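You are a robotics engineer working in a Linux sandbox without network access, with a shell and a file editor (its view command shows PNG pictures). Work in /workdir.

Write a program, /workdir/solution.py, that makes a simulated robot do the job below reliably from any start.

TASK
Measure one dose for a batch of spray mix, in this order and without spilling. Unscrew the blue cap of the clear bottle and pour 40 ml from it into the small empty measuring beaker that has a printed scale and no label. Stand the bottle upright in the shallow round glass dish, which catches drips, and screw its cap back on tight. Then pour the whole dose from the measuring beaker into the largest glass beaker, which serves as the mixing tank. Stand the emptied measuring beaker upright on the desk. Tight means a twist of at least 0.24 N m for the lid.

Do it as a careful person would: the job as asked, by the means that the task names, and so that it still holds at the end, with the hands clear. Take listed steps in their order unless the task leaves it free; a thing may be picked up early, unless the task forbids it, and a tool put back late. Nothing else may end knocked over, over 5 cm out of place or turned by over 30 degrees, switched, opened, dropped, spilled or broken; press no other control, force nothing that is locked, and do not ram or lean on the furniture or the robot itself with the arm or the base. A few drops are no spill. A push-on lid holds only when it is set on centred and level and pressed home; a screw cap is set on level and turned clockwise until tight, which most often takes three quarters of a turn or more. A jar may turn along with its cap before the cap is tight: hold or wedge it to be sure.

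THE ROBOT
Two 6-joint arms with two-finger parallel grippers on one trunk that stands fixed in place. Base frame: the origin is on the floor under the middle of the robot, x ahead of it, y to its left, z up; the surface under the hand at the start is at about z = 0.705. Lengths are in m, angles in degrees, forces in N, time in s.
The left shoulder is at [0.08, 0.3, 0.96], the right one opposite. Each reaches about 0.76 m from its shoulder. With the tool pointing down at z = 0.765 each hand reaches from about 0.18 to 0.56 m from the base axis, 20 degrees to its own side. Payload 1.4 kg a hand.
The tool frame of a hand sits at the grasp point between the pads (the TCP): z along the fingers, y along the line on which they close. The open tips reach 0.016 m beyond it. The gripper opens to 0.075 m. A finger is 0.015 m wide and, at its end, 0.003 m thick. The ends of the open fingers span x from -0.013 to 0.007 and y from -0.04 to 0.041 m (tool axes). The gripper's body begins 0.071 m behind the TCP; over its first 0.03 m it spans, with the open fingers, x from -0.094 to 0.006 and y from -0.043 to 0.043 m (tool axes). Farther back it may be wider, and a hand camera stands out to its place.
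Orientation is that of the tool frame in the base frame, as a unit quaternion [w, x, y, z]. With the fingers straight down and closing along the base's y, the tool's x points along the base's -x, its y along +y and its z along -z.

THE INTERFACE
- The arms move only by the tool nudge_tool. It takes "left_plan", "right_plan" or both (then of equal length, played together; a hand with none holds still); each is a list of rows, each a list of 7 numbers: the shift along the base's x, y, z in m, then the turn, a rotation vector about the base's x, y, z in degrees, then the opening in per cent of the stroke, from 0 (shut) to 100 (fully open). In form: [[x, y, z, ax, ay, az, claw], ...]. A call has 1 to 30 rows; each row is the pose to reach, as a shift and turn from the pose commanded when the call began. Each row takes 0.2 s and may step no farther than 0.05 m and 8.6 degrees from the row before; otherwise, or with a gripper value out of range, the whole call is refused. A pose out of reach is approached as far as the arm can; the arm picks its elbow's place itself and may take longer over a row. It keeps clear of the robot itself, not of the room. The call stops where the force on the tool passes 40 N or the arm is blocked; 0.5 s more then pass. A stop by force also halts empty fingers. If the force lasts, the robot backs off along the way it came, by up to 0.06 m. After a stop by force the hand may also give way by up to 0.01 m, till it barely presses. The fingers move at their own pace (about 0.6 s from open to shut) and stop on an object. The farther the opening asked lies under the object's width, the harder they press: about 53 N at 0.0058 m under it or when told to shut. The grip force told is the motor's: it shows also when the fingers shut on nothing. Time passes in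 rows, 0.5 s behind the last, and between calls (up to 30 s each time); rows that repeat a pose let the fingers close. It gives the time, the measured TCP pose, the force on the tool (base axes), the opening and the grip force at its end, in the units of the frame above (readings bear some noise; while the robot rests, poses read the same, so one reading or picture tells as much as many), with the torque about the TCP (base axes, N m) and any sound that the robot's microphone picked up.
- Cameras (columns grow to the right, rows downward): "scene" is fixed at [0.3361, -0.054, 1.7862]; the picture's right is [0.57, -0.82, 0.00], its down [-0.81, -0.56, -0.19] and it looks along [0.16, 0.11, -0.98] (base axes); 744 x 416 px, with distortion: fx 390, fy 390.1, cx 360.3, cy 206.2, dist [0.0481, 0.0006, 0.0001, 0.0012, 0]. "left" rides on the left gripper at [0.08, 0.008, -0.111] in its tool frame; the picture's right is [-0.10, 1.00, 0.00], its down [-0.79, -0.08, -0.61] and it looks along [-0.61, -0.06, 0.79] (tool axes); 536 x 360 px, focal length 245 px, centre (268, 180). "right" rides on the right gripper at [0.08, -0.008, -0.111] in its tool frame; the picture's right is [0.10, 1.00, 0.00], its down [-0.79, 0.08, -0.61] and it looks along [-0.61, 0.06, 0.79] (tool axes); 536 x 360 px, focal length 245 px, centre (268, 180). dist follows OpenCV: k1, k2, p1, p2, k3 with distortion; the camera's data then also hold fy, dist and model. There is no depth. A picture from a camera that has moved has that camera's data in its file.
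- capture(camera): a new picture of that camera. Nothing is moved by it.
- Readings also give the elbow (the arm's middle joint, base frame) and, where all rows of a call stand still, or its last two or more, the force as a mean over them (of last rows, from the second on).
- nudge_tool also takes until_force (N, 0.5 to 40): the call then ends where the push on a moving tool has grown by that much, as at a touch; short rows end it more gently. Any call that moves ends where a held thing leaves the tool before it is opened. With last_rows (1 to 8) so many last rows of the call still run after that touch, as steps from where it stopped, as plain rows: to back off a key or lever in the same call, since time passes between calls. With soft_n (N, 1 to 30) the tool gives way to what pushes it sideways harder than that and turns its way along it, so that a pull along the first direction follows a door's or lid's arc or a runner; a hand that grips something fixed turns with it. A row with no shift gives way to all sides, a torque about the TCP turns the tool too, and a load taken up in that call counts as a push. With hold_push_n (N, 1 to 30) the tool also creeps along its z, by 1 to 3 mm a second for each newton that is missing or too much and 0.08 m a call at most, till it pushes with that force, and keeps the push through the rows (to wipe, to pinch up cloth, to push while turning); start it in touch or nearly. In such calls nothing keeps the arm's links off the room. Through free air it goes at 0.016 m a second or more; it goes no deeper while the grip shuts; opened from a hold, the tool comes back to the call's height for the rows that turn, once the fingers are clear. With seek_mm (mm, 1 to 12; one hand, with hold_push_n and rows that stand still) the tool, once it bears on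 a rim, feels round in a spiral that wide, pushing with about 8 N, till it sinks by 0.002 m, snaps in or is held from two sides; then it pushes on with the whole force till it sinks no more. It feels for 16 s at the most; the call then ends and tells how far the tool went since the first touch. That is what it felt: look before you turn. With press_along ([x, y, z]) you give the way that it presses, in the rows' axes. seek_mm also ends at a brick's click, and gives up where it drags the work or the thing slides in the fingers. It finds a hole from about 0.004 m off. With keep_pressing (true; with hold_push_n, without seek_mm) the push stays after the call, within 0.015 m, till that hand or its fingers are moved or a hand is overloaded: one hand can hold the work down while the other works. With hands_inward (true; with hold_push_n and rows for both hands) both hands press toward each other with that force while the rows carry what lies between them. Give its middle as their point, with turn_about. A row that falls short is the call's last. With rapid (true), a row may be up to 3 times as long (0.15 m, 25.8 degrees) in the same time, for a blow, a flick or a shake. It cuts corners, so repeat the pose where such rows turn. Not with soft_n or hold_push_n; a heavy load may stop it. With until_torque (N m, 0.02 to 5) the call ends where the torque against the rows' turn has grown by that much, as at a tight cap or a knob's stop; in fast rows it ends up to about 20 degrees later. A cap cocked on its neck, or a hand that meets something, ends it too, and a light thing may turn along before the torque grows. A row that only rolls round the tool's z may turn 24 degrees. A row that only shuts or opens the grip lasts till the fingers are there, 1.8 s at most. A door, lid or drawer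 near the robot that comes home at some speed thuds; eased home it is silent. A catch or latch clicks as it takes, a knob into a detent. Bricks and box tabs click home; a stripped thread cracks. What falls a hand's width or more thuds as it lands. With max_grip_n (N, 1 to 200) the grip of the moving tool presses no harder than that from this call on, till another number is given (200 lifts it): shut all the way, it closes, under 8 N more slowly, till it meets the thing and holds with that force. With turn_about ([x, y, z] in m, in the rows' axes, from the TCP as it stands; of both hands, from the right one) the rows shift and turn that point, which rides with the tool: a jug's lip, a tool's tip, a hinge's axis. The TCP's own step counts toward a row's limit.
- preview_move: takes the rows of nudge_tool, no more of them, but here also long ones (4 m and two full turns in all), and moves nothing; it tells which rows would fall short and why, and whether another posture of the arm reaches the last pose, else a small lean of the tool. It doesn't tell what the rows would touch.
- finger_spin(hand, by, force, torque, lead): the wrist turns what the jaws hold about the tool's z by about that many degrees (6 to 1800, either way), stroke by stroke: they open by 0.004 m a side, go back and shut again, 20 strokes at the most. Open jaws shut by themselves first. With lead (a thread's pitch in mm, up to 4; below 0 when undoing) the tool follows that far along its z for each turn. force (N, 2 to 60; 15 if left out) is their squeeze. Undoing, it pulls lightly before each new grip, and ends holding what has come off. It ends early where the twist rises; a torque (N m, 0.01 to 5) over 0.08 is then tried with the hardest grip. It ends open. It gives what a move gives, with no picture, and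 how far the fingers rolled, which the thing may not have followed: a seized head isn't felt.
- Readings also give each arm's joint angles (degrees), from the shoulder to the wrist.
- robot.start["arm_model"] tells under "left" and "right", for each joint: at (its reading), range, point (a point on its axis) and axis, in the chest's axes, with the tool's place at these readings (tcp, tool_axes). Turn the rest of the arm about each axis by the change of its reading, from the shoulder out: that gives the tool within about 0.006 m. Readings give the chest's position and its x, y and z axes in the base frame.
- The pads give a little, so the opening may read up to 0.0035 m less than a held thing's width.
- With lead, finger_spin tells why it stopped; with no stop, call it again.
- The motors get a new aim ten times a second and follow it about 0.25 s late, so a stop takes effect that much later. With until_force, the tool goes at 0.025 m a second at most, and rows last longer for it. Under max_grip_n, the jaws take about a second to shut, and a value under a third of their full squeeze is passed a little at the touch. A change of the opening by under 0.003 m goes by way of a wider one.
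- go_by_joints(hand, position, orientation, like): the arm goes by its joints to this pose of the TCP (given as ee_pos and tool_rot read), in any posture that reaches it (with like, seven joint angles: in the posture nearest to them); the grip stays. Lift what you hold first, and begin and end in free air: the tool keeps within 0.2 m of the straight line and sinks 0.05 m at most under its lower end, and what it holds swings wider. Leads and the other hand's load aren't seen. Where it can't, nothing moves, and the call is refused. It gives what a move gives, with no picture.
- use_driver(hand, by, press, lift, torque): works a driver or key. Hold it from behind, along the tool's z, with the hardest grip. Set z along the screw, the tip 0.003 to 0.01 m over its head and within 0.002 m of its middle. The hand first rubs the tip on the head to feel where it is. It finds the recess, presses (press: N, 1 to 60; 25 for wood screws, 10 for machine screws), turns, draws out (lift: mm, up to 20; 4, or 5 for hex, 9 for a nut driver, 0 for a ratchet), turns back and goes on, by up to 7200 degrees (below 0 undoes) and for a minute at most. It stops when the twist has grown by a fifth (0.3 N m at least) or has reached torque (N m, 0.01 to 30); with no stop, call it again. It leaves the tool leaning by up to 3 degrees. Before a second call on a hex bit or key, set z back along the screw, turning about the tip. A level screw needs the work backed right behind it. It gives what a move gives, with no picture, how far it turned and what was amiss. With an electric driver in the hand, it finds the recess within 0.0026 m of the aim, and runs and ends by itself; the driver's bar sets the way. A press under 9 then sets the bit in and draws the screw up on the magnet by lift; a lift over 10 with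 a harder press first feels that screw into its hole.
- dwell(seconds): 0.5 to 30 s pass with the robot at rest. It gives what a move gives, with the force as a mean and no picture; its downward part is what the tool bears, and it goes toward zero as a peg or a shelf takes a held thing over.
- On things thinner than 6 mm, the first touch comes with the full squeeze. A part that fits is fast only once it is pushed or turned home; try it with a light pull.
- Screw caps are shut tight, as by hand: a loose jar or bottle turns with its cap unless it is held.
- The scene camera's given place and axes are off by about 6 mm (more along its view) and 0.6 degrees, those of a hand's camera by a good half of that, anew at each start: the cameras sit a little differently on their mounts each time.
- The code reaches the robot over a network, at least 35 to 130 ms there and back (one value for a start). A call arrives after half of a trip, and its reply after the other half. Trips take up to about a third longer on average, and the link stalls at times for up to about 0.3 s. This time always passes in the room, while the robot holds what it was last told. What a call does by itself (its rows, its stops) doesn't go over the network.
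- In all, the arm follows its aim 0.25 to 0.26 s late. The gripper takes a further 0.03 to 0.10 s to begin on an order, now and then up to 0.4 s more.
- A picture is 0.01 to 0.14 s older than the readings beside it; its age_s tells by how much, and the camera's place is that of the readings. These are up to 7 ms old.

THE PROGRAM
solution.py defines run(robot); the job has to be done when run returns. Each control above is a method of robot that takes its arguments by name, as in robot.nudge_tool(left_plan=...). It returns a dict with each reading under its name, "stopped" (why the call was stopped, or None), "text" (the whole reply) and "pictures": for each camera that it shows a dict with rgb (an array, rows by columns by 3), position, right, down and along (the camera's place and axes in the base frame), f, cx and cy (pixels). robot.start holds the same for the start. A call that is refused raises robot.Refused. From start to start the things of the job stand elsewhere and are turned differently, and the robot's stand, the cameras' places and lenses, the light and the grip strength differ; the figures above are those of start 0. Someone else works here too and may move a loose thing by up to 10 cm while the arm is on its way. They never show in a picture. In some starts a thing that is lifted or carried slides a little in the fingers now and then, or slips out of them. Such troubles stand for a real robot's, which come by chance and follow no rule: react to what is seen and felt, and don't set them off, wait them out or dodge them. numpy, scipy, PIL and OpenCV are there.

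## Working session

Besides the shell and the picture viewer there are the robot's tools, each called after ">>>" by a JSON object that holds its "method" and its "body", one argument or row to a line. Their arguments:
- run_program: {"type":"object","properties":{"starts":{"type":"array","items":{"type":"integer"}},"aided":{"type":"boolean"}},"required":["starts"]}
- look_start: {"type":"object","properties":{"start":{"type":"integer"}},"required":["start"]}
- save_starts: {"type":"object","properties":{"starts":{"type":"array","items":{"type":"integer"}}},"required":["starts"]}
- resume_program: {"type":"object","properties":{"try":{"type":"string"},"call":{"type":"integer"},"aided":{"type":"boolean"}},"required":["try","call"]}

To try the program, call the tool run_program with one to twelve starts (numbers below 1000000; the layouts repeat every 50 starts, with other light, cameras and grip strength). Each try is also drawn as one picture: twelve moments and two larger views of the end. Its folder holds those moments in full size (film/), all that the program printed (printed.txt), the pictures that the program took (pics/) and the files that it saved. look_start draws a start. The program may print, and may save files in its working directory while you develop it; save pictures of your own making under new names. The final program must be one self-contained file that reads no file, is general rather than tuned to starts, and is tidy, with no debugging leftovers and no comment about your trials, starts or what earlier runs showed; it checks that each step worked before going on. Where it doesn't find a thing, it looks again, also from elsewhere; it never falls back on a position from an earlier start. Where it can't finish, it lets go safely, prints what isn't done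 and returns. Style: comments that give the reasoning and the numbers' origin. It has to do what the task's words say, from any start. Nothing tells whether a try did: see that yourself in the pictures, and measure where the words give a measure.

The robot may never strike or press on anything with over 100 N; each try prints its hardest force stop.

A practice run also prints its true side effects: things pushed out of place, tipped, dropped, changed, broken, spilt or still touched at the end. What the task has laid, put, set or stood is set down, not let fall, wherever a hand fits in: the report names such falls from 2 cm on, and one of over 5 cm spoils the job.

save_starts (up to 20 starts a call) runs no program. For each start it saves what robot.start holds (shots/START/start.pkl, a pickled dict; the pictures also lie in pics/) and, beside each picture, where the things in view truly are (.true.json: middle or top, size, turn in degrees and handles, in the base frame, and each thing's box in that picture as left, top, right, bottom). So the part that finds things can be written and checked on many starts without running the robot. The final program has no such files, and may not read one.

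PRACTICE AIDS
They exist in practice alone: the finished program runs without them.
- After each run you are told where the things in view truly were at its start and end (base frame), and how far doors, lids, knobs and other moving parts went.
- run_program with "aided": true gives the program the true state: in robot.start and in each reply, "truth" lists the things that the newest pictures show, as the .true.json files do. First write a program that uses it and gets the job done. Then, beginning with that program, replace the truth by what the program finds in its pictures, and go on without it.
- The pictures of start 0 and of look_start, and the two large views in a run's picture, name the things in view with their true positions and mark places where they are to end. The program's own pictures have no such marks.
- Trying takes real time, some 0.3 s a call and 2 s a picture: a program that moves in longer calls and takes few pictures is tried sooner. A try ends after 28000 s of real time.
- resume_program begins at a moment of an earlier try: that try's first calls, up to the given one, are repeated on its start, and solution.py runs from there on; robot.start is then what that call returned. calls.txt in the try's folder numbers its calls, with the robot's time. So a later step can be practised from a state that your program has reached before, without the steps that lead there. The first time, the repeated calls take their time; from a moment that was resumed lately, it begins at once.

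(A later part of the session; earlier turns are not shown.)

```bash
cd /workdir; cat src/p4_job.py
```

```text
# --------------------------------------------------------------------------------------------------- job

# The right hand holds the bottle's body from the side, its camera above, looking down on neck and desk. The
# wrist can do that only with the fingers turned well to the left of the arm's bearing.
BOTTLE_LEAN, BOTTLE_GRIP_HEIGHT, BOTTLE_OFFSET = 56.0, 0.066, 68.0
BOTTLE_OFFSETS = (68, 64, 61, 58, 75, 52, 85, 45, 95, 35, 110)
# The left hand takes the cap from the other side, its camera below and level with the neck.
CAP_LEAN, CAP_STROKE, CAP_GRIP_RISE, CAP_CLAW = 45.0, 60.0, 0.004, 72.0
CAP_TORQUE = 0.45  # N m, about twice what counts as tight
BEAKER_LEAN, BEAKER_GRIP_HEIGHT = 55.0, 0.046
TANK_HEIGHT = STACKS["tank"][0][1]
CARRY_HEIGHT = 0.035  # clears the dish, sag included, and is no long fall
DISH_FLOOR = 0.004
GOOD_FIT = {"beaker": 0.33, "tank": 0.33, "dish": 0.22}  # true matches score about 0.5, chance ones under 0.25
SHOVE = 0.13  # someone may have moved a thing by 0.1, and the cameras disagree by the rest


class Job:
    def __init__(self, robot):
        self.robot, self.readings = robot, dict(robot.start)
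        self.left, self.right = (Arm(robot, hand, self.readings) for hand in SIDE)
        self.desk = Desk({"left": self.left, "right": self.right})
        self.feet = self.desk.feet
        self.capped, self.in_dish = True, False
        self.station = None  # where both hands work on the cap: spot, right heading, first left heading
        self.seat = None  # as the cap came off: from ring to cap in the left tool, that tool's turn, the arms' disagreement
        self.screwed = 0.0  # how far the cap has been turned since it was set on
        self.dish_home = None  # the bottle's foot and the right heading when it was stood in the dish
        self.beaker_home = None  # the same for the measuring beaker and the left hand
        self.dose = 0.0
        self.blind = []  # poses from which the thing sought did not show

    # ------------------------------------------------------------------------------------------- finding

    @staticmethod
    def aside(arm):
        """A pose in which the arm hides nothing of the work from the scene camera."""
        side = SIDE[arm.hand]
        if arm.held and arm.held.name != "cap":
            foot = on_desk(arm_base(arm.hand) + 0.36 * toward(-22 * side)) + 0.12 * UP
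            return arm.held.standing(foot, -22 * side + (BOTTLE_OFFSET if arm.held.name == "bottle" else 0))
        return np.array([0.19, -0.40 * side, 0.93]), tool_frame(-35 * side, 0)

    def scene(self):
        return View(self.robot.capture(camera="scene")["pictures"]["scene"])

    def survey(self):
        """Takes both arms out of the way, finds the four things from above and sees where the hand cameras sit."""
        arms = (self.left, self.right)
        starts = [arm.pose for arm in arms]
        paths = [[blend(arm.pose, self.aside(arm), share) for share in np.linspace(0.1, 1, 10)] for arm in arms]
        reply = self.robot.nudge_tool(**{arm.hand + "_plan": arm.rows(path, arm.pose) for arm, path in zip(arms, paths)})
        for arm, start, path in zip(arms, starts, paths):
            arm.book(reply, start, path[-1])
            picture = self.robot.capture(camera=arm.hand)["pictures"][arm.hand]
            arm.camera = camera_place(arm.hand, [self.robot.start["pictures"][arm.hand], picture])
        view = self.scene()
        self.desk.front = front_edge(view)
        self.feet.clear()
        for name in ("bottle", "dish", "tank", "beaker"):
            self.find_from_above(view, name)
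        places = np.array(list(self.feet.values()))
        self.desk.back = max(self.feet["beaker"][0] + 0.15, places[:, 0].max() + 0.075)
        self.desk.wall = min(Desk.WALL_Y, places[:, 1].min() - 0.28)

    def find_from_above(self, view, name, near=None):
        """Finds a thing where the hands could work with it; near an earlier place, if it has one."""
        def possible(foot):
            others = [(other, at) for other, at in self.feet.items() if other != name and near is None]
            free = all(apart(foot, at) > STACKS[other][0][0] + 0.5 * STACKS[name][0][0] for other, at in others)
            hands = {"tank": ["left"], "beaker": ["left", "right"]}.get(name, ["right"])
            reached = all(apart(foot, arm_base(hand)) < 0.7 for hand in hands) and foot[0] > self.desk.front - 0.005
            return free and reached and (near is None or apart(foot, near) < SHOVE + 0.03)
        if name == "bottle":
            found = blue_blobs(view, DESK + MOUTH_HEIGHT)
        else:
            places = [np.array([0.46 + x, y, DESK]) for x, y in grid(0.6, 0.04) if abs(x) < 0.26]
            found = Lines(view).from_above(name, [place for place in places if possible(place)])
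            # Seen from above, an empty beaker has the desk's colour, and one with a sample in it hasn't.
            colour = cv2.blur(tint(view.rgb), (5, 5))
            plain = np.median(sample(colour, view.pixels([place for place in places if place[0] > self.desk.front])))
            found = [foot for foot in found if name != "beaker" or
                     sample(colour, view.pixels([foot, foot + 0.015 * UP, foot + 0.03 * UP])).min() > plain - 0.1]
        found = [foot for foot in found if possible(foot)]
        if not found:
            raise Trouble(f"the {name} is not to be seen")
        self.feet[name] = on_desk(found[0])

    def look_again(self, arm, name):
        """Looks for a thing from above, with the arm that sought it out of the way."""
        self.desk.travel(arm, self.aside(arm))
        self.find_from_above(self.scene(), name, self.feet[name])

    def see_glass(self, view, name, radius=SHOVE, hidden=False):
        """A glass thing in a hand's picture, or None: the point plumb under its rim's middle, and its axis."""
        lines, height = Lines(view, hidden), OUTLINES[name]["circles"][0][1]
        for reach in sorted({min(0.03, radius), radius}):
            score, foot, axis = lines.find(name, self.feet[name], reach)
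            foot = foot + height * (axis - UP)
            others = [at for other, at in self.feet.items() if other not in (name, "bottle", "beaker")]
            if score > GOOD_FIT[name] and abs(foot[2] - DESK) < 0.045 and all(apart(foot, at) > 0.04 for at in others):
                return foot, axis
        return None

    def see_neck(self, view, radius):
        """The middle of the bottle's ring as the right hand's camera shows it from above, or None."""
        near = self.feet["bottle"] + RING_HEIGHT * UP
        if not self.capped:
            return fit_ring(view, near, radius)
        cap = fit_cap(view, near + CAP_TIGHT * UP, radius, CAP_WITH_RING)
        return None if cap is None else cap - CAP_TIGHT * UP

    def stale(self, pose):
        """The dislike of looking once more from where nothing showed."""
        return 0.02 * any(strides(pose, old, 0.05, 12.0) < 1 for old in self.blind)

    def approach(self, arm, name, plan, see):
        """Goes to where the plan looks at a thing from, until it is seen where the plan took it to be.

        plan() gives a choice that begins with that pose, see(view) the thing's foot and axis or None.
        """
        for _ in range(4):
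            choice = plan()
            if choice is None:
                raise Trouble(f"the {arm.hand} hand has no room at the {name}")
            self.desk.travel(arm, choice[0])
            arm.settle(choice[0], 0.008, 1)
            arm.wait(1.1)  # the soft links swing on after the motors have stopped
            view = arm.look()
            seen = see(view)
            if seen is None:
                self.blind.append(choice[0])
                self.look_again(arm, name)
                continue
            self.blind.clear()
            moved, self.feet[name] = apart(seen[0], self.feet[name]), seen[0]
            if moved < 0.04:
                return choice, view, seen[1]
        raise Trouble(f"the {arm.hand} hand's camera does not find the {name}")

    # ------------------------------------------------------------------------------------------ carrying

    @staticmethod
    def raise_load(arm):
        if arm.held_point()[2] < DESK + 0.6 * CARRY_HEIGHT:
            arm.lift(CARRY_HEIGHT)

    def carry(self, arm, spot, heading):
        """Brings the held thing upright over a spot."""
        self.raise_load(arm)
        goal = arm.held.standing(on_desk(spot) + CARRY_HEIGHT * UP, heading)
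        self.desk.travel(arm, goal)
        arm.settle(goal, 0.004, 2)

    def put_down(self, arm, surface=DESK):
        arm.lower_to_touch(arm.pose[0][2] + surface - arm.held_point()[2])
        self.feet[arm.held.name] = arm.held_point()

    def let_go(self, arm):
        """Opens the hand round a thing that stands, and draws it up clear of it."""
        name = arm.held.name
        self.feet[name] = arm.held_point()
        arm.relax(0.004)
        arm.open()
        self.withdraw(arm, name)

    def withdraw(self, arm, name):
        p, R = arm.pose
        top = max(self.feet[name][2] + STACKS[name][-1][1] + 0.05, p[2] + 0.025)
        arm.settle((p + 0.025 * UP, R), 0.006, 2, 0.012)
        posts, other = self.desk.posts(ignore=[name]), self.desk.other_arm(arm)
        options = [(0.05 * back, (np.r_[p[:2], top] - back * toward(arm.heading), R)) for back in (0.02, 0.04, 0.06)]
        arm.settle(roomiest(options, lambda pose: self.desk.room(arm, [pose], posts, other)) or options[0][1], 0.015, 2, 0.025)

    # ---------------------------------------------------------------------------------------- the bottle

    @staticmethod
    def bottle_headings(foot):
        return [(0.0002 * abs(offset - BOTTLE_OFFSET), bearing("right", foot) + offset) for offset in BOTTLE_OFFSETS]

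    def bottle_grip(self, heading, height=BOTTLE_GRIP_HEIGHT):
        """The pads' middle is 3 mm short of the TCP."""
        return self.feet["bottle"] + height * UP + 0.003 * toward(heading), tool_frame(heading, BOTTLE_LEAN, True)

    def take_bottle(self):
        """The open fingers have 4 mm to spare on each side, so they come down over the neck, aimed thrice more."""
        right = self.right
        if right.held:
            return

        def plan():
            posts, other = self.desk.posts(ignore=["bottle"]), self.desk.other_arm(right)
            options = [(dislike + self.stale(self.bottle_grip(h, 0.2)), h) for dislike, h in self.bottle_headings(self.feet["bottle"])]
            heading = roomiest(options, lambda h: self.desk.room(
                right, [self.bottle_grip(h, z) for z in (BOTTLE_GRIP_HEIGHT, 0.13, 0.2)], posts, other, STROKE))
            return None if heading is None else (self.bottle_grip(heading, 0.2), heading)

        def see(view):
            neck = self.see_neck(view, SHOVE)
            return None if neck is None else (neck - RING_HEIGHT * UP, UP)
        (_, heading), view, _ = self.approach(right, "bottle", plan, see)
        neck = self.feet["bottle"] + RING_HEIGHT * UP
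        self.feet["bottle"] = right.set_plumb(Lines(view).bottle_axis(neck), neck) - RING_HEIGHT * UP
        for height in (0.135, 0.105, BOTTLE_GRIP_HEIGHT):
            right.settle(self.bottle_grip(heading, height), 0.002, 2, 0.015)
            neck = self.see_neck(right.look(), 0.015)
            if neck is None:
                raise Trouble("the bottle is not under the right hand")
            self.feet["bottle"] = neck - RING_HEIGHT * UP
        right.settle(self.bottle_grip(heading), 0.003, 2)
        right.shut_on("bottle", self.feet["bottle"])
        self.check_bottle_in_hand(standing=True)

    def check_bottle_in_hand(self, standing=False):
        """Sees where the neck is in the hand. A bottle that slid in the air is taken to have turned between the pads."""
        right, held = self.right, self.right.held
        self.feet["bottle"] = right.held_point()
        neck = self.see_neck(right.look(), 0.03) if self.capped else \
            fit_ring(right.look(), right.held_point(RING_HEIGHT), 0.025, right.pose[1] @ held.axis)
        if neck is None:
            raise Trouble("the bottle's neck does not show in the right hand")
        p, R = right.pose
        if not standing:
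            pads = held.foot - (held.foot @ held.axis) * held.axis
            held.axis = unit((neck - p) @ R - pads)
        held.foot = (neck - p) @ R - RING_HEIGHT * held.axis
        self.feet["bottle"] = right.held_point()

    def straighten_bottle(self):
        """Sliding and twisting tip the bottle a little; let go for a moment, it stands straight again."""
        right = self.right
        self.feet["bottle"] = right.held_point()
        right.relax(0.004)
        right.open()
        right.shut_on("bottle", self.feet["bottle"])
        self.check_bottle_in_hand(standing=True)

    # ------------------------------------------------------------------------------------------- the cap

    @staticmethod
    def cap_grip(cap, heading):
        return cap + CAP_GRIP_RISE * UP, tool_frame(heading, CAP_LEAN)

    @staticmethod
    def slide_stops(start, end, count):
        """Feet and headings along a straight way; the fingers keep their angle to the arm's bearing."""
        offsets = [heading - bearing("right", foot) for foot, heading in (start, end)]
        feet = start[0] + np.linspace(0, 1, count + 1)[1:, None] * flat(end[0] - start[0])
        return [(foot, bearing("right", foot) + offset) for foot, offset in zip(feet, np.linspace(*offsets, count + 1)[1:])]

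    def plan_station(self):
        """A spot near the dish that both hands work at well; with the bottle in it, one that it can be slid to.

        The cap goes back on best where it came off, as the arms' errors are then the same.
        """
        left, right, desk = self.left, self.right, self.desk
        here, dish = on_desk(right.held_point()), on_desk(self.feet["dish"])
        usual = self.station[0] if self.station else here
        posts = desk.posts(ignore=["dish"] if self.in_dish else [])
        options, plans = [], {}
        for spot in [usual, here] + [np.array([0.44 + x, y - 0.1, DESK]) for x, y in grid(0.28, 0.02)]:
            reach = apart(spot, arm_base("left"))
            if reach < 0.66 and (spot is here or desk.front + 0.06 < spot[0] < desk.back - 0.06):
                dislike = 0.03 * apart(spot, dish) + 0.15 * max(0.0, reach - 0.57) + 0.004 * (apart(spot, usual) > 0.005)
                options.append((dislike, spot))

        def room(spot):
            way = here + np.linspace(0.1, 1, 10)[:, None] * (spot - here) if self.in_dish else spot[None]
            gap = gap_to_posts(np.c_[way, np.full(len(way), STACKS["dish"][0][0])], posts)
            if gap < 0.012:
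                return gap - 0.012
            best = -1.0
            for offset in (68, 58, 80):
                end = spot, bearing("right", spot) + offset
                stops = self.slide_stops((here, right.heading), end, 3) if self.in_dish else [end]
< truncated lines 277-491 >
..., "dish", 0.02)
            if seen is None:
                raise Trouble("the dish is not under the bottle")
            self.feet["dish"] = seen[0]
            if apart(seen[0], right.held_point()) < 0.008:
                break
        right.settle(right.held.standing(self.feet["dish"] + 0.025 * UP, heading), 0.002, 2)
        self.put_down(right, self.feet["dish"][2] + DISH_FLOOR)
        self.in_dish, self.dish_home = True, (right.held_point(), right.heading)

    def slide_dish(self, spot, heading):
        """Slides the bottle, which takes its dish along and turns it. It bears on the desk only lightly."""
        right = self.right
        start = right.held_point(), right.heading
        count = int(np.ceil(max(apart(spot, start[0]) / 0.07, abs(heading - start[1]) / 20, 1)))
        stops = self.slide_stops(start, (spot, heading), count)
        for stop in stops + stops[-1:]:
            p, R = right.held.standing(*stop)
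            p[2] = right.pose[0][2] + np.clip(right.pose[0][2] - right.aim[0][2], -0.02, 0.02) - 0.002
            right.follow([(p, R)], 0.01, 4.0)
            self.feet["dish"] = self.feet["bottle"] = right.held_point()

    def return_dish(self):
        right = self.right
        self.take_bottle()
        self.desk.travel(self.left, self.aside(self.left))
        self.straighten_bottle()
        self.slide_dish(*self.dish_home)
        self.let_go(right)
        self.desk.travel(right, self.aside(right))
        self.find_from_above(self.scene(), "bottle", self.dish_home[0])
        if apart(self.feet["bottle"], self.dish_home[0]) > 0.04:
            raise Trouble("the bottle is not where the dish belongs")

    # ------------------------------------------------------------------------------------------ the dose

    def plan_pour(self):
        """Where the left camera sees both the neck and the liquid, and how the right hand tips the bottle."""
        left, right, desk = self.left, self.right, self.desk
        foot = on_desk(self.feet["beaker"])
        rim, posts, beside = foot + Gauge.RIM_HEIGHT * UP, desk.posts(), desk.posts(ignore=["beaker"])
        wanted = np.vstack([circle(rim, UP, 0.032, 6), circle(foot, UP, 0.028, 6), rim + 0.055 * UP])
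        # From 35 degrees above, the desk is the liquid's background; from close by, a millilitre is most of a pixel.
        views = []
        for azimuth, elevation, distance, sidelong, lean in itertools.product(
                range(0, 181, 15), (36, 29, 44), (0.17, 0.2, 0.24), (-45, -30, 0, 30, 45), (25, 40, 55)):
            camera = foot + 0.025 * UP + distance * turn(toward(azimuth - 90), elevation) @ toward(azimuth)
            R = tool_frame(azimuth + 180 + sidelong, lean)
            pose = camera - R @ left.camera, R
            if in_plain_view("left", *pose, wanted):
                sight = np.vstack([camera + np.linspace(0.1, 0.8, 6)[:, None] * (end - camera) for end in (foot, rim)])
                behind = np.c_[foot - np.outer([0.04, 0.08], toward(azimuth)), [0.025, 0.025]]
                dislike = 0.0004 * abs(elevation - 36) + 0.1 * (distance - 0.17) + 0.005 * (gap_to_posts(behind, beside) < 0)
                views.append((dislike + self.stale(pose), azimuth, pose, np.c_[sight, np.full(12, 0.015)]))
        plans = {}

        def room(way):
            azimuth, heading = way
            poses = [bottle_tipped(right.held, rim, heading, azimuth, tilt) for tilt in (98, 85, 70, 50, 25, 0)]
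            gap = desk.room(right, poses, posts, NOTHING, load_posts=beside)
            if gap < 0.004:
                return gap
            sweep, pouring = desk.other_arm(left, poses), desk.balls(right, poses[1])[0]

            def view_room(view):
                return min(desk.room(left, [view[0]], posts, sweep), gap_to_posts(view[1], beside) + 0.02,
                           gap_to_balls(view[1], pouring) + 0.02)
            # The ring is fitted best from within 65 degrees of its axis.
            view = roomiest([(dislike + 0.0001 * abs(azimuth - 45 - at), (pose, sight))
                             for dislike, at, pose, sight in views if abs(azimuth - at) < 70], view_room)
            if view is None:
                return -1.0
            plans[way] = view[0], heading, azimuth
            return min(gap, view_room(view))
        ahead = bearing("right", foot)
        way = roomiest([(0.00015 * (abs(offset - 100) + abs(between - 35)), (ahead + offset, ahead + offset - between))
                        for offset in (100, 85, 115, 70, 130, 55) for between in (35, 20, 50)], room, enough=0.025)
        return plans.get(way)

    def pour_dose(self):
        left, right = self.left, self.right
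        self.take_bottle()
        seen = []

        def see(view):
            """At long reach the camera's reading leans by degrees; turned back by them, the beaker is where it truly is."""
            found = self.see_glass(view, "beaker")
            if found is None:
                return None
            seen[:] = found[0] + Gauge.RIM_HEIGHT * UP, found[1]
            return on_desk(view.position + swing(seen[1], UP) @ (seen[0] - view.position)), UP
        (_, heading, azimuth), _, _ = self.approach(left, "beaker", self.plan_pour, see)
        pour = Pour(left, right, heading, azimuth, self.feet["beaker"] + Gauge.RIM_HEIGHT * UP, *seen)
        self.raise_load(right)
        self.desk.travel(right, pour.pose(0))
        self.check_bottle_in_hand()
        try:
            self.dose = pour.meter()
        finally:
            if right.held:
                pour.tip_to(0)
        print(f"The measuring beaker holds {self.dose:.1f} ml.")

    # ------------------------------------------------------------------------------------------ the tank

    @staticmethod
    def beaker_tipped(held, rim, heading, azimuth, tilt):
        """The lip stays inside the tank's near rim, as low as the beaker's own wall allows."""
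        wall = min(0.072 * np.cos(np.radians(tilt)), 0.034 / np.tan(np.radians(max(tilt, 1))))
        lip = rim + (0.024 + max(0.0, wall)) * UP - 0.014 * toward(azimuth)
        return held.pouring(lip, heading, azimuth, tilt, 0.072, 0.025)

    def plan_emptying(self, held):
        """A pose that shows the tank, the heading and the azimuth to tip toward, and the room that this has."""
        left, desk, foot = self.left, self.desk, on_desk(self.feet["tank"])
        rim, posts, other = foot + TANK_HEIGHT * UP, desk.posts(ignore=["beaker"]), desk.other_arm(left)
        beside = desk.posts(ignore=["beaker", "tank"])

        def room(way):
            poses = [self.beaker_tipped(held, rim, *way, tilt) for tilt in (120, 105, 85, 60, 30, 0)]
            return desk.room(left, poses, posts, other, WIDTHS["beaker"], held, beside)
        # Tipped partly forward, the beaker pours clear of the lower finger.
        ahead = bearing("left", foot)
        way = roomiest([(0.00002 * abs(offset) + 0.0001 * abs(abs(between) - 35), (ahead + offset, ahead + offset + between))
                        for offset in range(-90, 91, 15) for between in (-35, 35, -20, 20, -50, 50)], room, enough=0.02)
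        if way is None:
            return None
        # The camera looks level. Tipped forward by 28 degrees, far from spilling, it has the tank below and beside the beaker.
        wanted, options = np.vstack([circle(rim, UP, 0.05, 8), foot]), []
        for turned, sidelong, distance, elevation in itertools.product(
                range(-75, 76, 15), (-31, 31), (0.25, 0.22, 0.28), (30, 36, 24)):
            heading = way[0] + turned
            R = turn(toward(heading + 90), 28) @ held.standing(foot, heading)[1]
            camera = rim - distance * turn(toward(heading + sidelong + 90), elevation) @ toward(heading + sidelong)
            pose = camera - R @ left.camera, R
            if in_plain_view("left", *pose, wanted):
                dislike = 0.00008 * abs(turned) + 0.1 * abs(distance - 0.25) + 0.0004 * abs(elevation - 30)
                options.append((dislike + self.stale(pose), pose))
        pose = roomiest(options, lambda pose: desk.room(left, [pose], posts, other, WIDTHS["beaker"], held))
        return None if pose is None else (pose, *way, room(way))

    def beaker_grip(self, heading, back=0.0, up=0.0):
        return (self.feet["beaker"] + (BEAKER_GRIP_HEIGHT + up) * UP + (0.003 - back) * toward(heading),
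                tool_frame(heading, BEAKER_LEAN))

    def take_beaker(self):
        left, desk = self.left, self.desk
        if left.held:
            return

        def plan():
            posts, other = desk.posts(ignore=["beaker"]), desk.other_arm(left)
            ahead = bearing("left", self.feet["beaker"])
            options = [(0.00005 * abs(offset) + self.stale(self.beaker_grip(ahead + offset, 0.05, 0.08)), ahead + offset)
                       for offset in range(-90, 91, 10)]
            heading = roomiest(options, lambda h: desk.room(
                left, [self.beaker_grip(h, *by) for by in ((0, 0), (0.015, 0.03), (0.05, 0.08))], posts, other, STROKE))
            return None if heading is None else (self.beaker_grip(heading, 0.05, 0.08), heading)
        (_, heading), _, axis = self.approach(left, "beaker", plan, lambda view: self.see_glass(view, "beaker"))
        self.feet["beaker"] = left.set_plumb(axis, self.feet["beaker"] + Gauge.RIM_HEIGHT * UP) - Gauge.RIM_HEIGHT * UP
        left.settle(self.beaker_grip(heading, 0.015, 0.03), 0.003, 2, 0.015)
        seen = self.see_glass(left.look(), "beaker", 0.015)
        if seen is None:
            raise Trouble("the measuring beaker is not before the left hand")
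        self.feet["beaker"] = seen[0]
        left.settle(self.beaker_grip(heading), 0.002, 3, 0.012)
        left.shut_on("beaker", self.feet["beaker"], max_grip_n=30)  # thin glass
        self.beaker_home = self.feet["beaker"], left.heading

    def empty_beaker(self):
        left = self.left
        self.take_beaker()
        self.raise_load(left)

        def see(view):
            beaker = view.behind(left.held_point(0.036), left.pose[1] @ left.held.axis, 0.029, 0.039)
            return self.see_glass(view, "tank", hidden=beaker)
        (_, heading, azimuth, _), _, _ = self.approach(left, "tank", lambda: self.plan_emptying(left.held), see)

        def tipped(*tilts):
            return [self.beaker_tipped(left.held, self.feet["tank"] + TANK_HEIGHT * UP, heading, azimuth, tilt) for tilt in tilts]
        self.desk.travel(left, *tipped(20))
        left.settle(*tipped(20), 0.004, 2)
        self.see_glass(left.look(), "tank", 0.02)
        left.follow(tipped(30, 40, 45), 0.02, 7.0)
        left.settle(*tipped(45), 0.004, 2)
        seen = self.see_glass(left.look(), "tank", 0.02)
        if seen is not None:
            self.feet["tank"] = seen[0]
        # 40 ml reach the lip at about 65 degrees and are out by 95; the rest drains the last drops.
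        left.follow(tipped(*range(50, 96, 5)), 0.02, 3.5)
        left.follow(tipped(*range(100, 121, 5)), 0.02, 6.0)
        left.wait(2.0)
        left.follow(tipped(*range(110, -1, -10)), 0.03, 8.0)

    def stand_beaker(self):
        left = self.left
        if left.held:
            self.carry(left, *self.beaker_home)
            self.put_down(left, self.beaker_home[0][2])
            self.let_go(left)
        left.settle(self.beaker_grip(self.beaker_home[1], 0.05, 0.08), 0.01, 1)
        view = left.look()
        seen = self.see_glass(view, "beaker", 0.03)
        self.desk.travel(left, self.aside(left))
        if seen is None:
            self.find_from_above(self.scene(), "beaker", self.feet["beaker"])
        elif (Gauge(view, seen[0] + Gauge.RIM_HEIGHT * UP, seen[1]).volume() or 0.0) > 8:
            self.empty_beaker()
            raise Trouble("the measuring beaker was not empty")

    # ------------------------------------------------------------------------------------------- trouble

    def recover(self, trouble):
        """Brings the hands back to where a step can begin anew."""
        if isinstance(trouble, Slipped) and trouble.name != "cap":
            self.feet[trouble.name] = on_desk(trouble.arm.lost_at)
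        for arm in (self.left, self.right):
            if arm.held and arm.held.name == "cap" and self.capped:
                arm.held = None
            elif arm.held and arm.held.name == "cap" and apart(arm.pose[0], self.feet["bottle"]) < 0.06:
                arm.lift(0.04)
            if not arm.held and arm.pose[0][2] < DESK + 0.18:
                arm.open()
                self.withdraw(arm, min(self.feet, key=lambda name: apart(self.feet[name], arm.pose[0]) - STACKS[name][-1][1] / 9))

    def set_aside(self, arm):
        """Stands what a hand holds on the nearest free spot of the desk, unless it stands already, and lets go."""
        desk, here = self.desk, arm.held_point()
        if here[2] > DESK + 0.02:
            posts, other, offset = desk.posts(), desk.other_arm(arm), BOTTLE_OFFSET if arm is self.right else 0.0
            spots = [np.array([x, y, DESK]) for x in np.arange(desk.front + 0.06, desk.back - 0.06, 0.03) for y in np.arange(-0.4, 0.4, 0.03)]
            options = [(0.05 * apart(spot, here), (spot, bearing(arm.hand, spot) + offset)) for spot in spots]
            place = roomiest(options, lambda place: desk.room(arm, [arm.held.standing(*place)], posts, other), least=0.0)
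            if place is None:
                raise Trouble(f"there is no free spot for the {arm.held.name}")
            self.carry(arm, *place)
            self.put_down(arm)
        self.let_go(arm)

    def attempt(self, name, step, tries=3):
        """Tells whether the step was done."""
        for _ in range(tries):
            try:
                step()
                return True
            except (Trouble, self.robot.Refused) as trouble:
                print(f"While trying to {name}: {trouble}")
                try:
                    self.recover(trouble)
                except (Trouble, self.robot.Refused) as further:
                    print(f"While drawing back: {further}")
        return False

    def give_up(self):
        for arm in (self.right, self.left):
            self.attempt(f"free the {arm.hand} hand", lambda: arm.held and self.set_aside(arm))


def run(robot):
    job = Job(robot)
    steps = [("find the things", job.survey),
             ("unscrew the cap", job.uncap),
             ("pour 40 ml into the measuring beaker", job.pour_dose),
             ("stand the bottle in the dish", job.stand_in_dish),
             ("screw the cap on tight", job.recap),
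             ("slide the dish back to its place", job.return_dish),
             ("pour the dose into the tank", job.empty_beaker),
             ("stand the measuring beaker on the desk", job.stand_beaker)]
    while steps and job.attempt(*steps[0]):
        steps.pop(0)
    if steps:
        job.give_up()
    print("Not done: " + "; ".join(name for name, _ in steps) + "." if steps else "The job is done.")
```

```bash
cd /workdir; sed -n 268,495p src/p4_job.py
```

```text
        def room(spot):
            way = here + np.linspace(0.1, 1, 10)[:, None] * (spot - here) if self.in_dish else spot[None]
            gap = gap_to_posts(np.c_[way, np.full(len(way), STACKS["dish"][0][0])], posts)
            if gap < 0.012:
                return gap - 0.012
            best = -1.0
            for offset in (68, 58, 80):
                end = spot, bearing("right", spot) + offset
                stops = self.slide_stops((here, right.heading), end, 3) if self.in_dish else [end]
                poses = [right.held.standing(*stop) for stop in stops]
                holding = min(gap, desk.room(right, poses, posts, NOTHING))
                for sweep in (-45, -25, -65) if holding > max(0.0, best) + 0.003 else ():
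                    first = bearing("left", spot) + sweep
                    cap = spot + (RING_HEIGHT + CAP_TIGHT) * UP
                    strokes = [self.cap_grip(cap, first + CAP_STROKE * k / 2) for k in range(3)]
                    value = min(holding, 0.005 + desk.room(left, strokes + [raised(strokes[2], 0.05)], posts,
                                                           desk.balls(right, poses[-1])[0], 0.055))
                    if value > best + 0.003:
                        best, plans[tuple(spot)] = value, (*end, first)
                    if best > 0.027:
                        return best
            return best
        spot = roomiest(options, room)
        if spot is None:
            raise Trouble("there is no spot at which both hands can work on the cap")
        self.station = plans[tuple(spot)]

    @staticmethod
    def see_cap(view, near, radius):
        cap = cap_from_side(view, near, radius)
        if cap is None:
            raise Trouble("the left hand's camera does not find the cap")
        return cap

    def grip_cap(self, cap, heading):
        """Brings the left hand round the cap by sight, as its readings hide the joints' backlash, and shuts it.

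        Gives how far off the hand was at first.
        """
        left, misses = self.left, []
        for _ in range(4):
            cap = self.see_cap(left.look(), cap, 0.045)
            misses.append(self.cap_grip(cap, heading)[0] - left.pose[0])
            if np.linalg.norm(misses[-1]) < 0.003:
                break
            left.settle(self.cap_grip(cap, heading), 0.002, 2)
        left.shut_on("cap", cap - 0.008 * UP)
        return misses[0]

    def reach_for_cap(self, heading):
        left, cap = self.left, self.right.held_point(RING_HEIGHT + CAP_TIGHT)
        before = self.cap_grip(cap + 0.035 * (UP - toward(heading)), heading)
        self.desk.travel(left, before)
        left.settle(before, 0.003, 2)
        left.wait(0.9)
        self.grip_cap(cap, heading)

    def twist(self, angle, end, pace=7.5, **options):
        """Turns the left hand about the upright while its TCP goes to end; tells whether that was stopped."""
        p, R = self.left.pose
        shares = np.linspace(0, 1, int(np.ceil(abs(angle) / pace)) + 1)[1:]
        return self.left.play([(p + share * (end - p), turn(UP, share * angle) @ R) for share in shares], **options)

    def regrip_cap(self, heading, drift=0.0):
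        """Turning back, the soft arm drifts the same way each time; gives the shift that would have made up for it."""
        left = self.left
        cap = left.held_point(0.008)
        left.open(CAP_CLAW)
        self.twist(heading - left.heading, left.pose[0] + drift, 8.4)
        return np.clip(drift + 0.8 * self.grip_cap(cap, heading), -0.02, 0.02)

    def uncap(self):
        right = self.right
        if not self.capped:
            return
        self.take_bottle()
        self.plan_station()
        spot, heading, first = self.station
        if apart(spot, right.held_point()) > 0.005 or abs(heading - right.heading) > 6:
            self.carry(right, spot, heading)
            self.put_down(right)
            self.straighten_bottle()
        self.reach_for_cap(first)
        self.unscrew(first)

    def unscrew(self, first):
        """Every stroke ends where the first began, so that the bottle is not drawn aside little by little."""
        left = self.left
        home, drift = left.pose[0], 0.0
        for stroke in range(1, 13):
            self.twist(CAP_STROKE, np.r_[home[:2], left.pose[0][2] + 0.0005])
            # The thread runs for three quarters of a turn or more. From then on a light pull shows if it is free.
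            if stroke * CAP_STROKE >= 300 and self.pull_cap():
                return
            drift = self.regrip_cap(first, drift)
        raise Trouble("the cap does not come off")

    def pull_cap(self):
        """Notes how the cap rests on the neck and lifts it; tells whether it has come off."""
        left = self.left
        view = left.look()
        cap = self.see_cap(view, left.held_point(0.008), 0.015)
        ring = fit_ring(view, cap - CAP_LOOSE * UP, 0.005, cap=cap)
        if ring is None or np.linalg.norm(cap - CAP_LOOSE * UP - ring) > 0.004:
            ring = cap - CAP_LOOSE * UP
        (p, R), rest, offset = left.pose, cap - ring, ring - self.right.held_point(RING_HEIGHT)
        left.held = Held("cap", (p, R), cap - 0.008 * UP)
        left.shift(0.03 * UP, 0.008)
        ring = fit_ring(left.look(), ring, 0.02, cap=left.held_point(0.008))
        if ring is None or (left.held_point(0.008) - ring - rest)[2] < 0.005:
            left.shift(-0.03 * UP, 0.01)
            return False
        self.capped, self.seat = False, (rest @ R, R, offset)
        left.settle((p + 0.03 * UP, R), 0.004, 2)
        left.shift(0.02 * UP - 0.04 * toward(left.heading), 0.025)
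        return True

    def seat_cap(self):
        """Lowers the cap in short steps, each aimed anew: joints that keep moving one way have no backlash."""
        left, (rest, R, offset) = self.left, self.seat
        R = turn(UP, self.station[2] + CAP_STROKE - azimuth_of(R[:, 2])) @ R
        ring = self.right.held_point(RING_HEIGHT) + offset

        def off_seat(radius):
            """The shift of the hand that would put the cap where it rested on the neck."""
            nonlocal ring
            view = left.look()
            cap = self.see_cap(view, left.held_point(0.008), 0.015)
            ring = fit_ring(view, ring, radius, cap=cap)
            if ring is None:
                raise Trouble("the left hand's camera does not find the bottle's neck")
            return ring + left.pose[1] @ rest - cap
        above = ring + 0.045 * UP + R @ (rest - left.held.foot - 0.008 * left.held.axis), R
        self.desk.travel(left, above)
        # Range is what a camera judges worst, so further tries aim a little short and a little long.
        for bias in (0.0, 0.0, 0.002, -0.002):
            left.settle(above, 0.004, 2)
            left.wait(0.9)
            for _ in range(14):
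                miss = off_seat(0.035)
                across, height = flat(miss) + bias * toward(left.heading), -miss[2]
                # The cap's skirt meets the neck 9 mm above its seat, so it comes down to that within a funnel.
                if height < 0.0135 and np.linalg.norm(across) < 0.0012:
                    break
                funnel = 0.011 + np.clip(1.5 * (np.linalg.norm(across) - 0.002), 0.0, 0.012)
                down = np.clip(height - funnel, -0.012 if funnel > 0.014 else 0.0, 0.008)
                left.play([(left.pose[0] + across * (height > 0.008 or funnel < 0.014) - down * UP, R)])
            above = raised(left.pose, 0.025)
            if np.linalg.norm(across) > 0.003:
                continue
            left.shift(-(height + 0.004) * UP, 0.004)
            if -off_seat(0.015)[2] < 0.003:
                return
            left.play([left.pose] * 3, may_stop=True, hold_push_n=5, seek_mm=4, press_along=[0, 0, -1])
            if -off_seat(0.015)[2] < 0.003:
                return
        raise Trouble("the cap does not go over the neck")

    def screw_tight(self, heading):
        """Tight is where a second grip, too, meets the torque at once."""
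        left, right = self.left, self.right
        home, drift, stopped = left.pose[0], 0.0, False
        for _ in range(13):
            before, stopped_before = left.heading - right.heading, stopped
            stopped = self.twist(-CAP_STROKE, np.r_[home[:2], left.pose[0][2] - 0.0015], 7.5 if self.screwed < 170 else 4.0,
                                 may_stop=True, until_torque=CAP_TORQUE)
            turned = before - (left.heading - right.heading)
            self.screwed += turned
            if stopped and stopped_before and turned < 22:
                return
            drift = self.regrip_cap(heading, drift)
        raise Trouble("the cap turns without getting tight")

    def recap(self):
        left = self.left
        self.take_bottle()
        self.plan_station()
        spot, heading, first = self.station
        self.slide_dish(spot, heading)
        self.straighten_bottle()
        if left.held:
            self.seat_cap()
            self.capped, self.screwed = True, 0.0
        else:
            self.reach_for_cap(first + CAP_STROKE)
        self.screw_tight(first + CAP_STROKE)
        if self.screwed < 200:  # the thread is longer than that
            self.regrip_cap(first)
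            self.unscrew(first)
            raise Trouble("the cap jammed on the neck and was taken off again")
        left.open()
        self.withdraw(left, "bottle")

    # ------------------------------------------------------------------------------------------ the dish

    def stand_in_dish(self):
        right, desk = self.right, self.desk
        if self.in_dish:
            return
        self.take_bottle()

        def plan():
            dish, posts = on_desk(self.feet["dish"]), desk.posts(ignore=["dish"])
            heading = roomiest(self.bottle_headings(dish), lambda h: desk.room(
                right, [right.held.standing(dish + z * UP, h) for z in (DISH_FLOOR, CARRY_HEIGHT)], posts, NOTHING))
            if heading is None:
                return None
            # Short of the dish the camera has it in view beside the bottle.
            posts, other = desk.posts(), desk.other_arm(right)
            options = [(0.0001 * abs(side) + 0.05 * abs(z - 0.05),
                        right.held.standing(dish - 0.09 * toward(heading + side) + z * UP, heading))
                       for side in range(-90, 91, 30) for z in (0.05, 0.1)]
            pose = roomiest([(dislike + self.stale(pose), pose) for dislike, pose in options],
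                            lambda pose: desk.room(right, [pose], posts, other))
            return None if pose is None else (pose, heading)
        self.raise_load(right)
        (_, heading), _, _ = self.approach(right, "dish", plan, lambda view: self.see_glass(view, "dish"))
        self.check_bottle_in_hand()
        for _ in range(2):
            # The bottle has 9 mm to spare on each side; the dish shows through it as long as it hangs above.
            above = right.held.standing(self.feet["dish"] + 0.03 * UP, heading)
            desk.travel(right, above)
            right.settle(above, 0.003, 2)
            seen = self.see_glass(right.look(), "dish", 0.02)
            if seen is None:
                raise Trouble("the dish is not under the bottle")
            self.feet["dish"] = seen[0]
            if apart(seen[0], right.held_point()) < 0.008:
```

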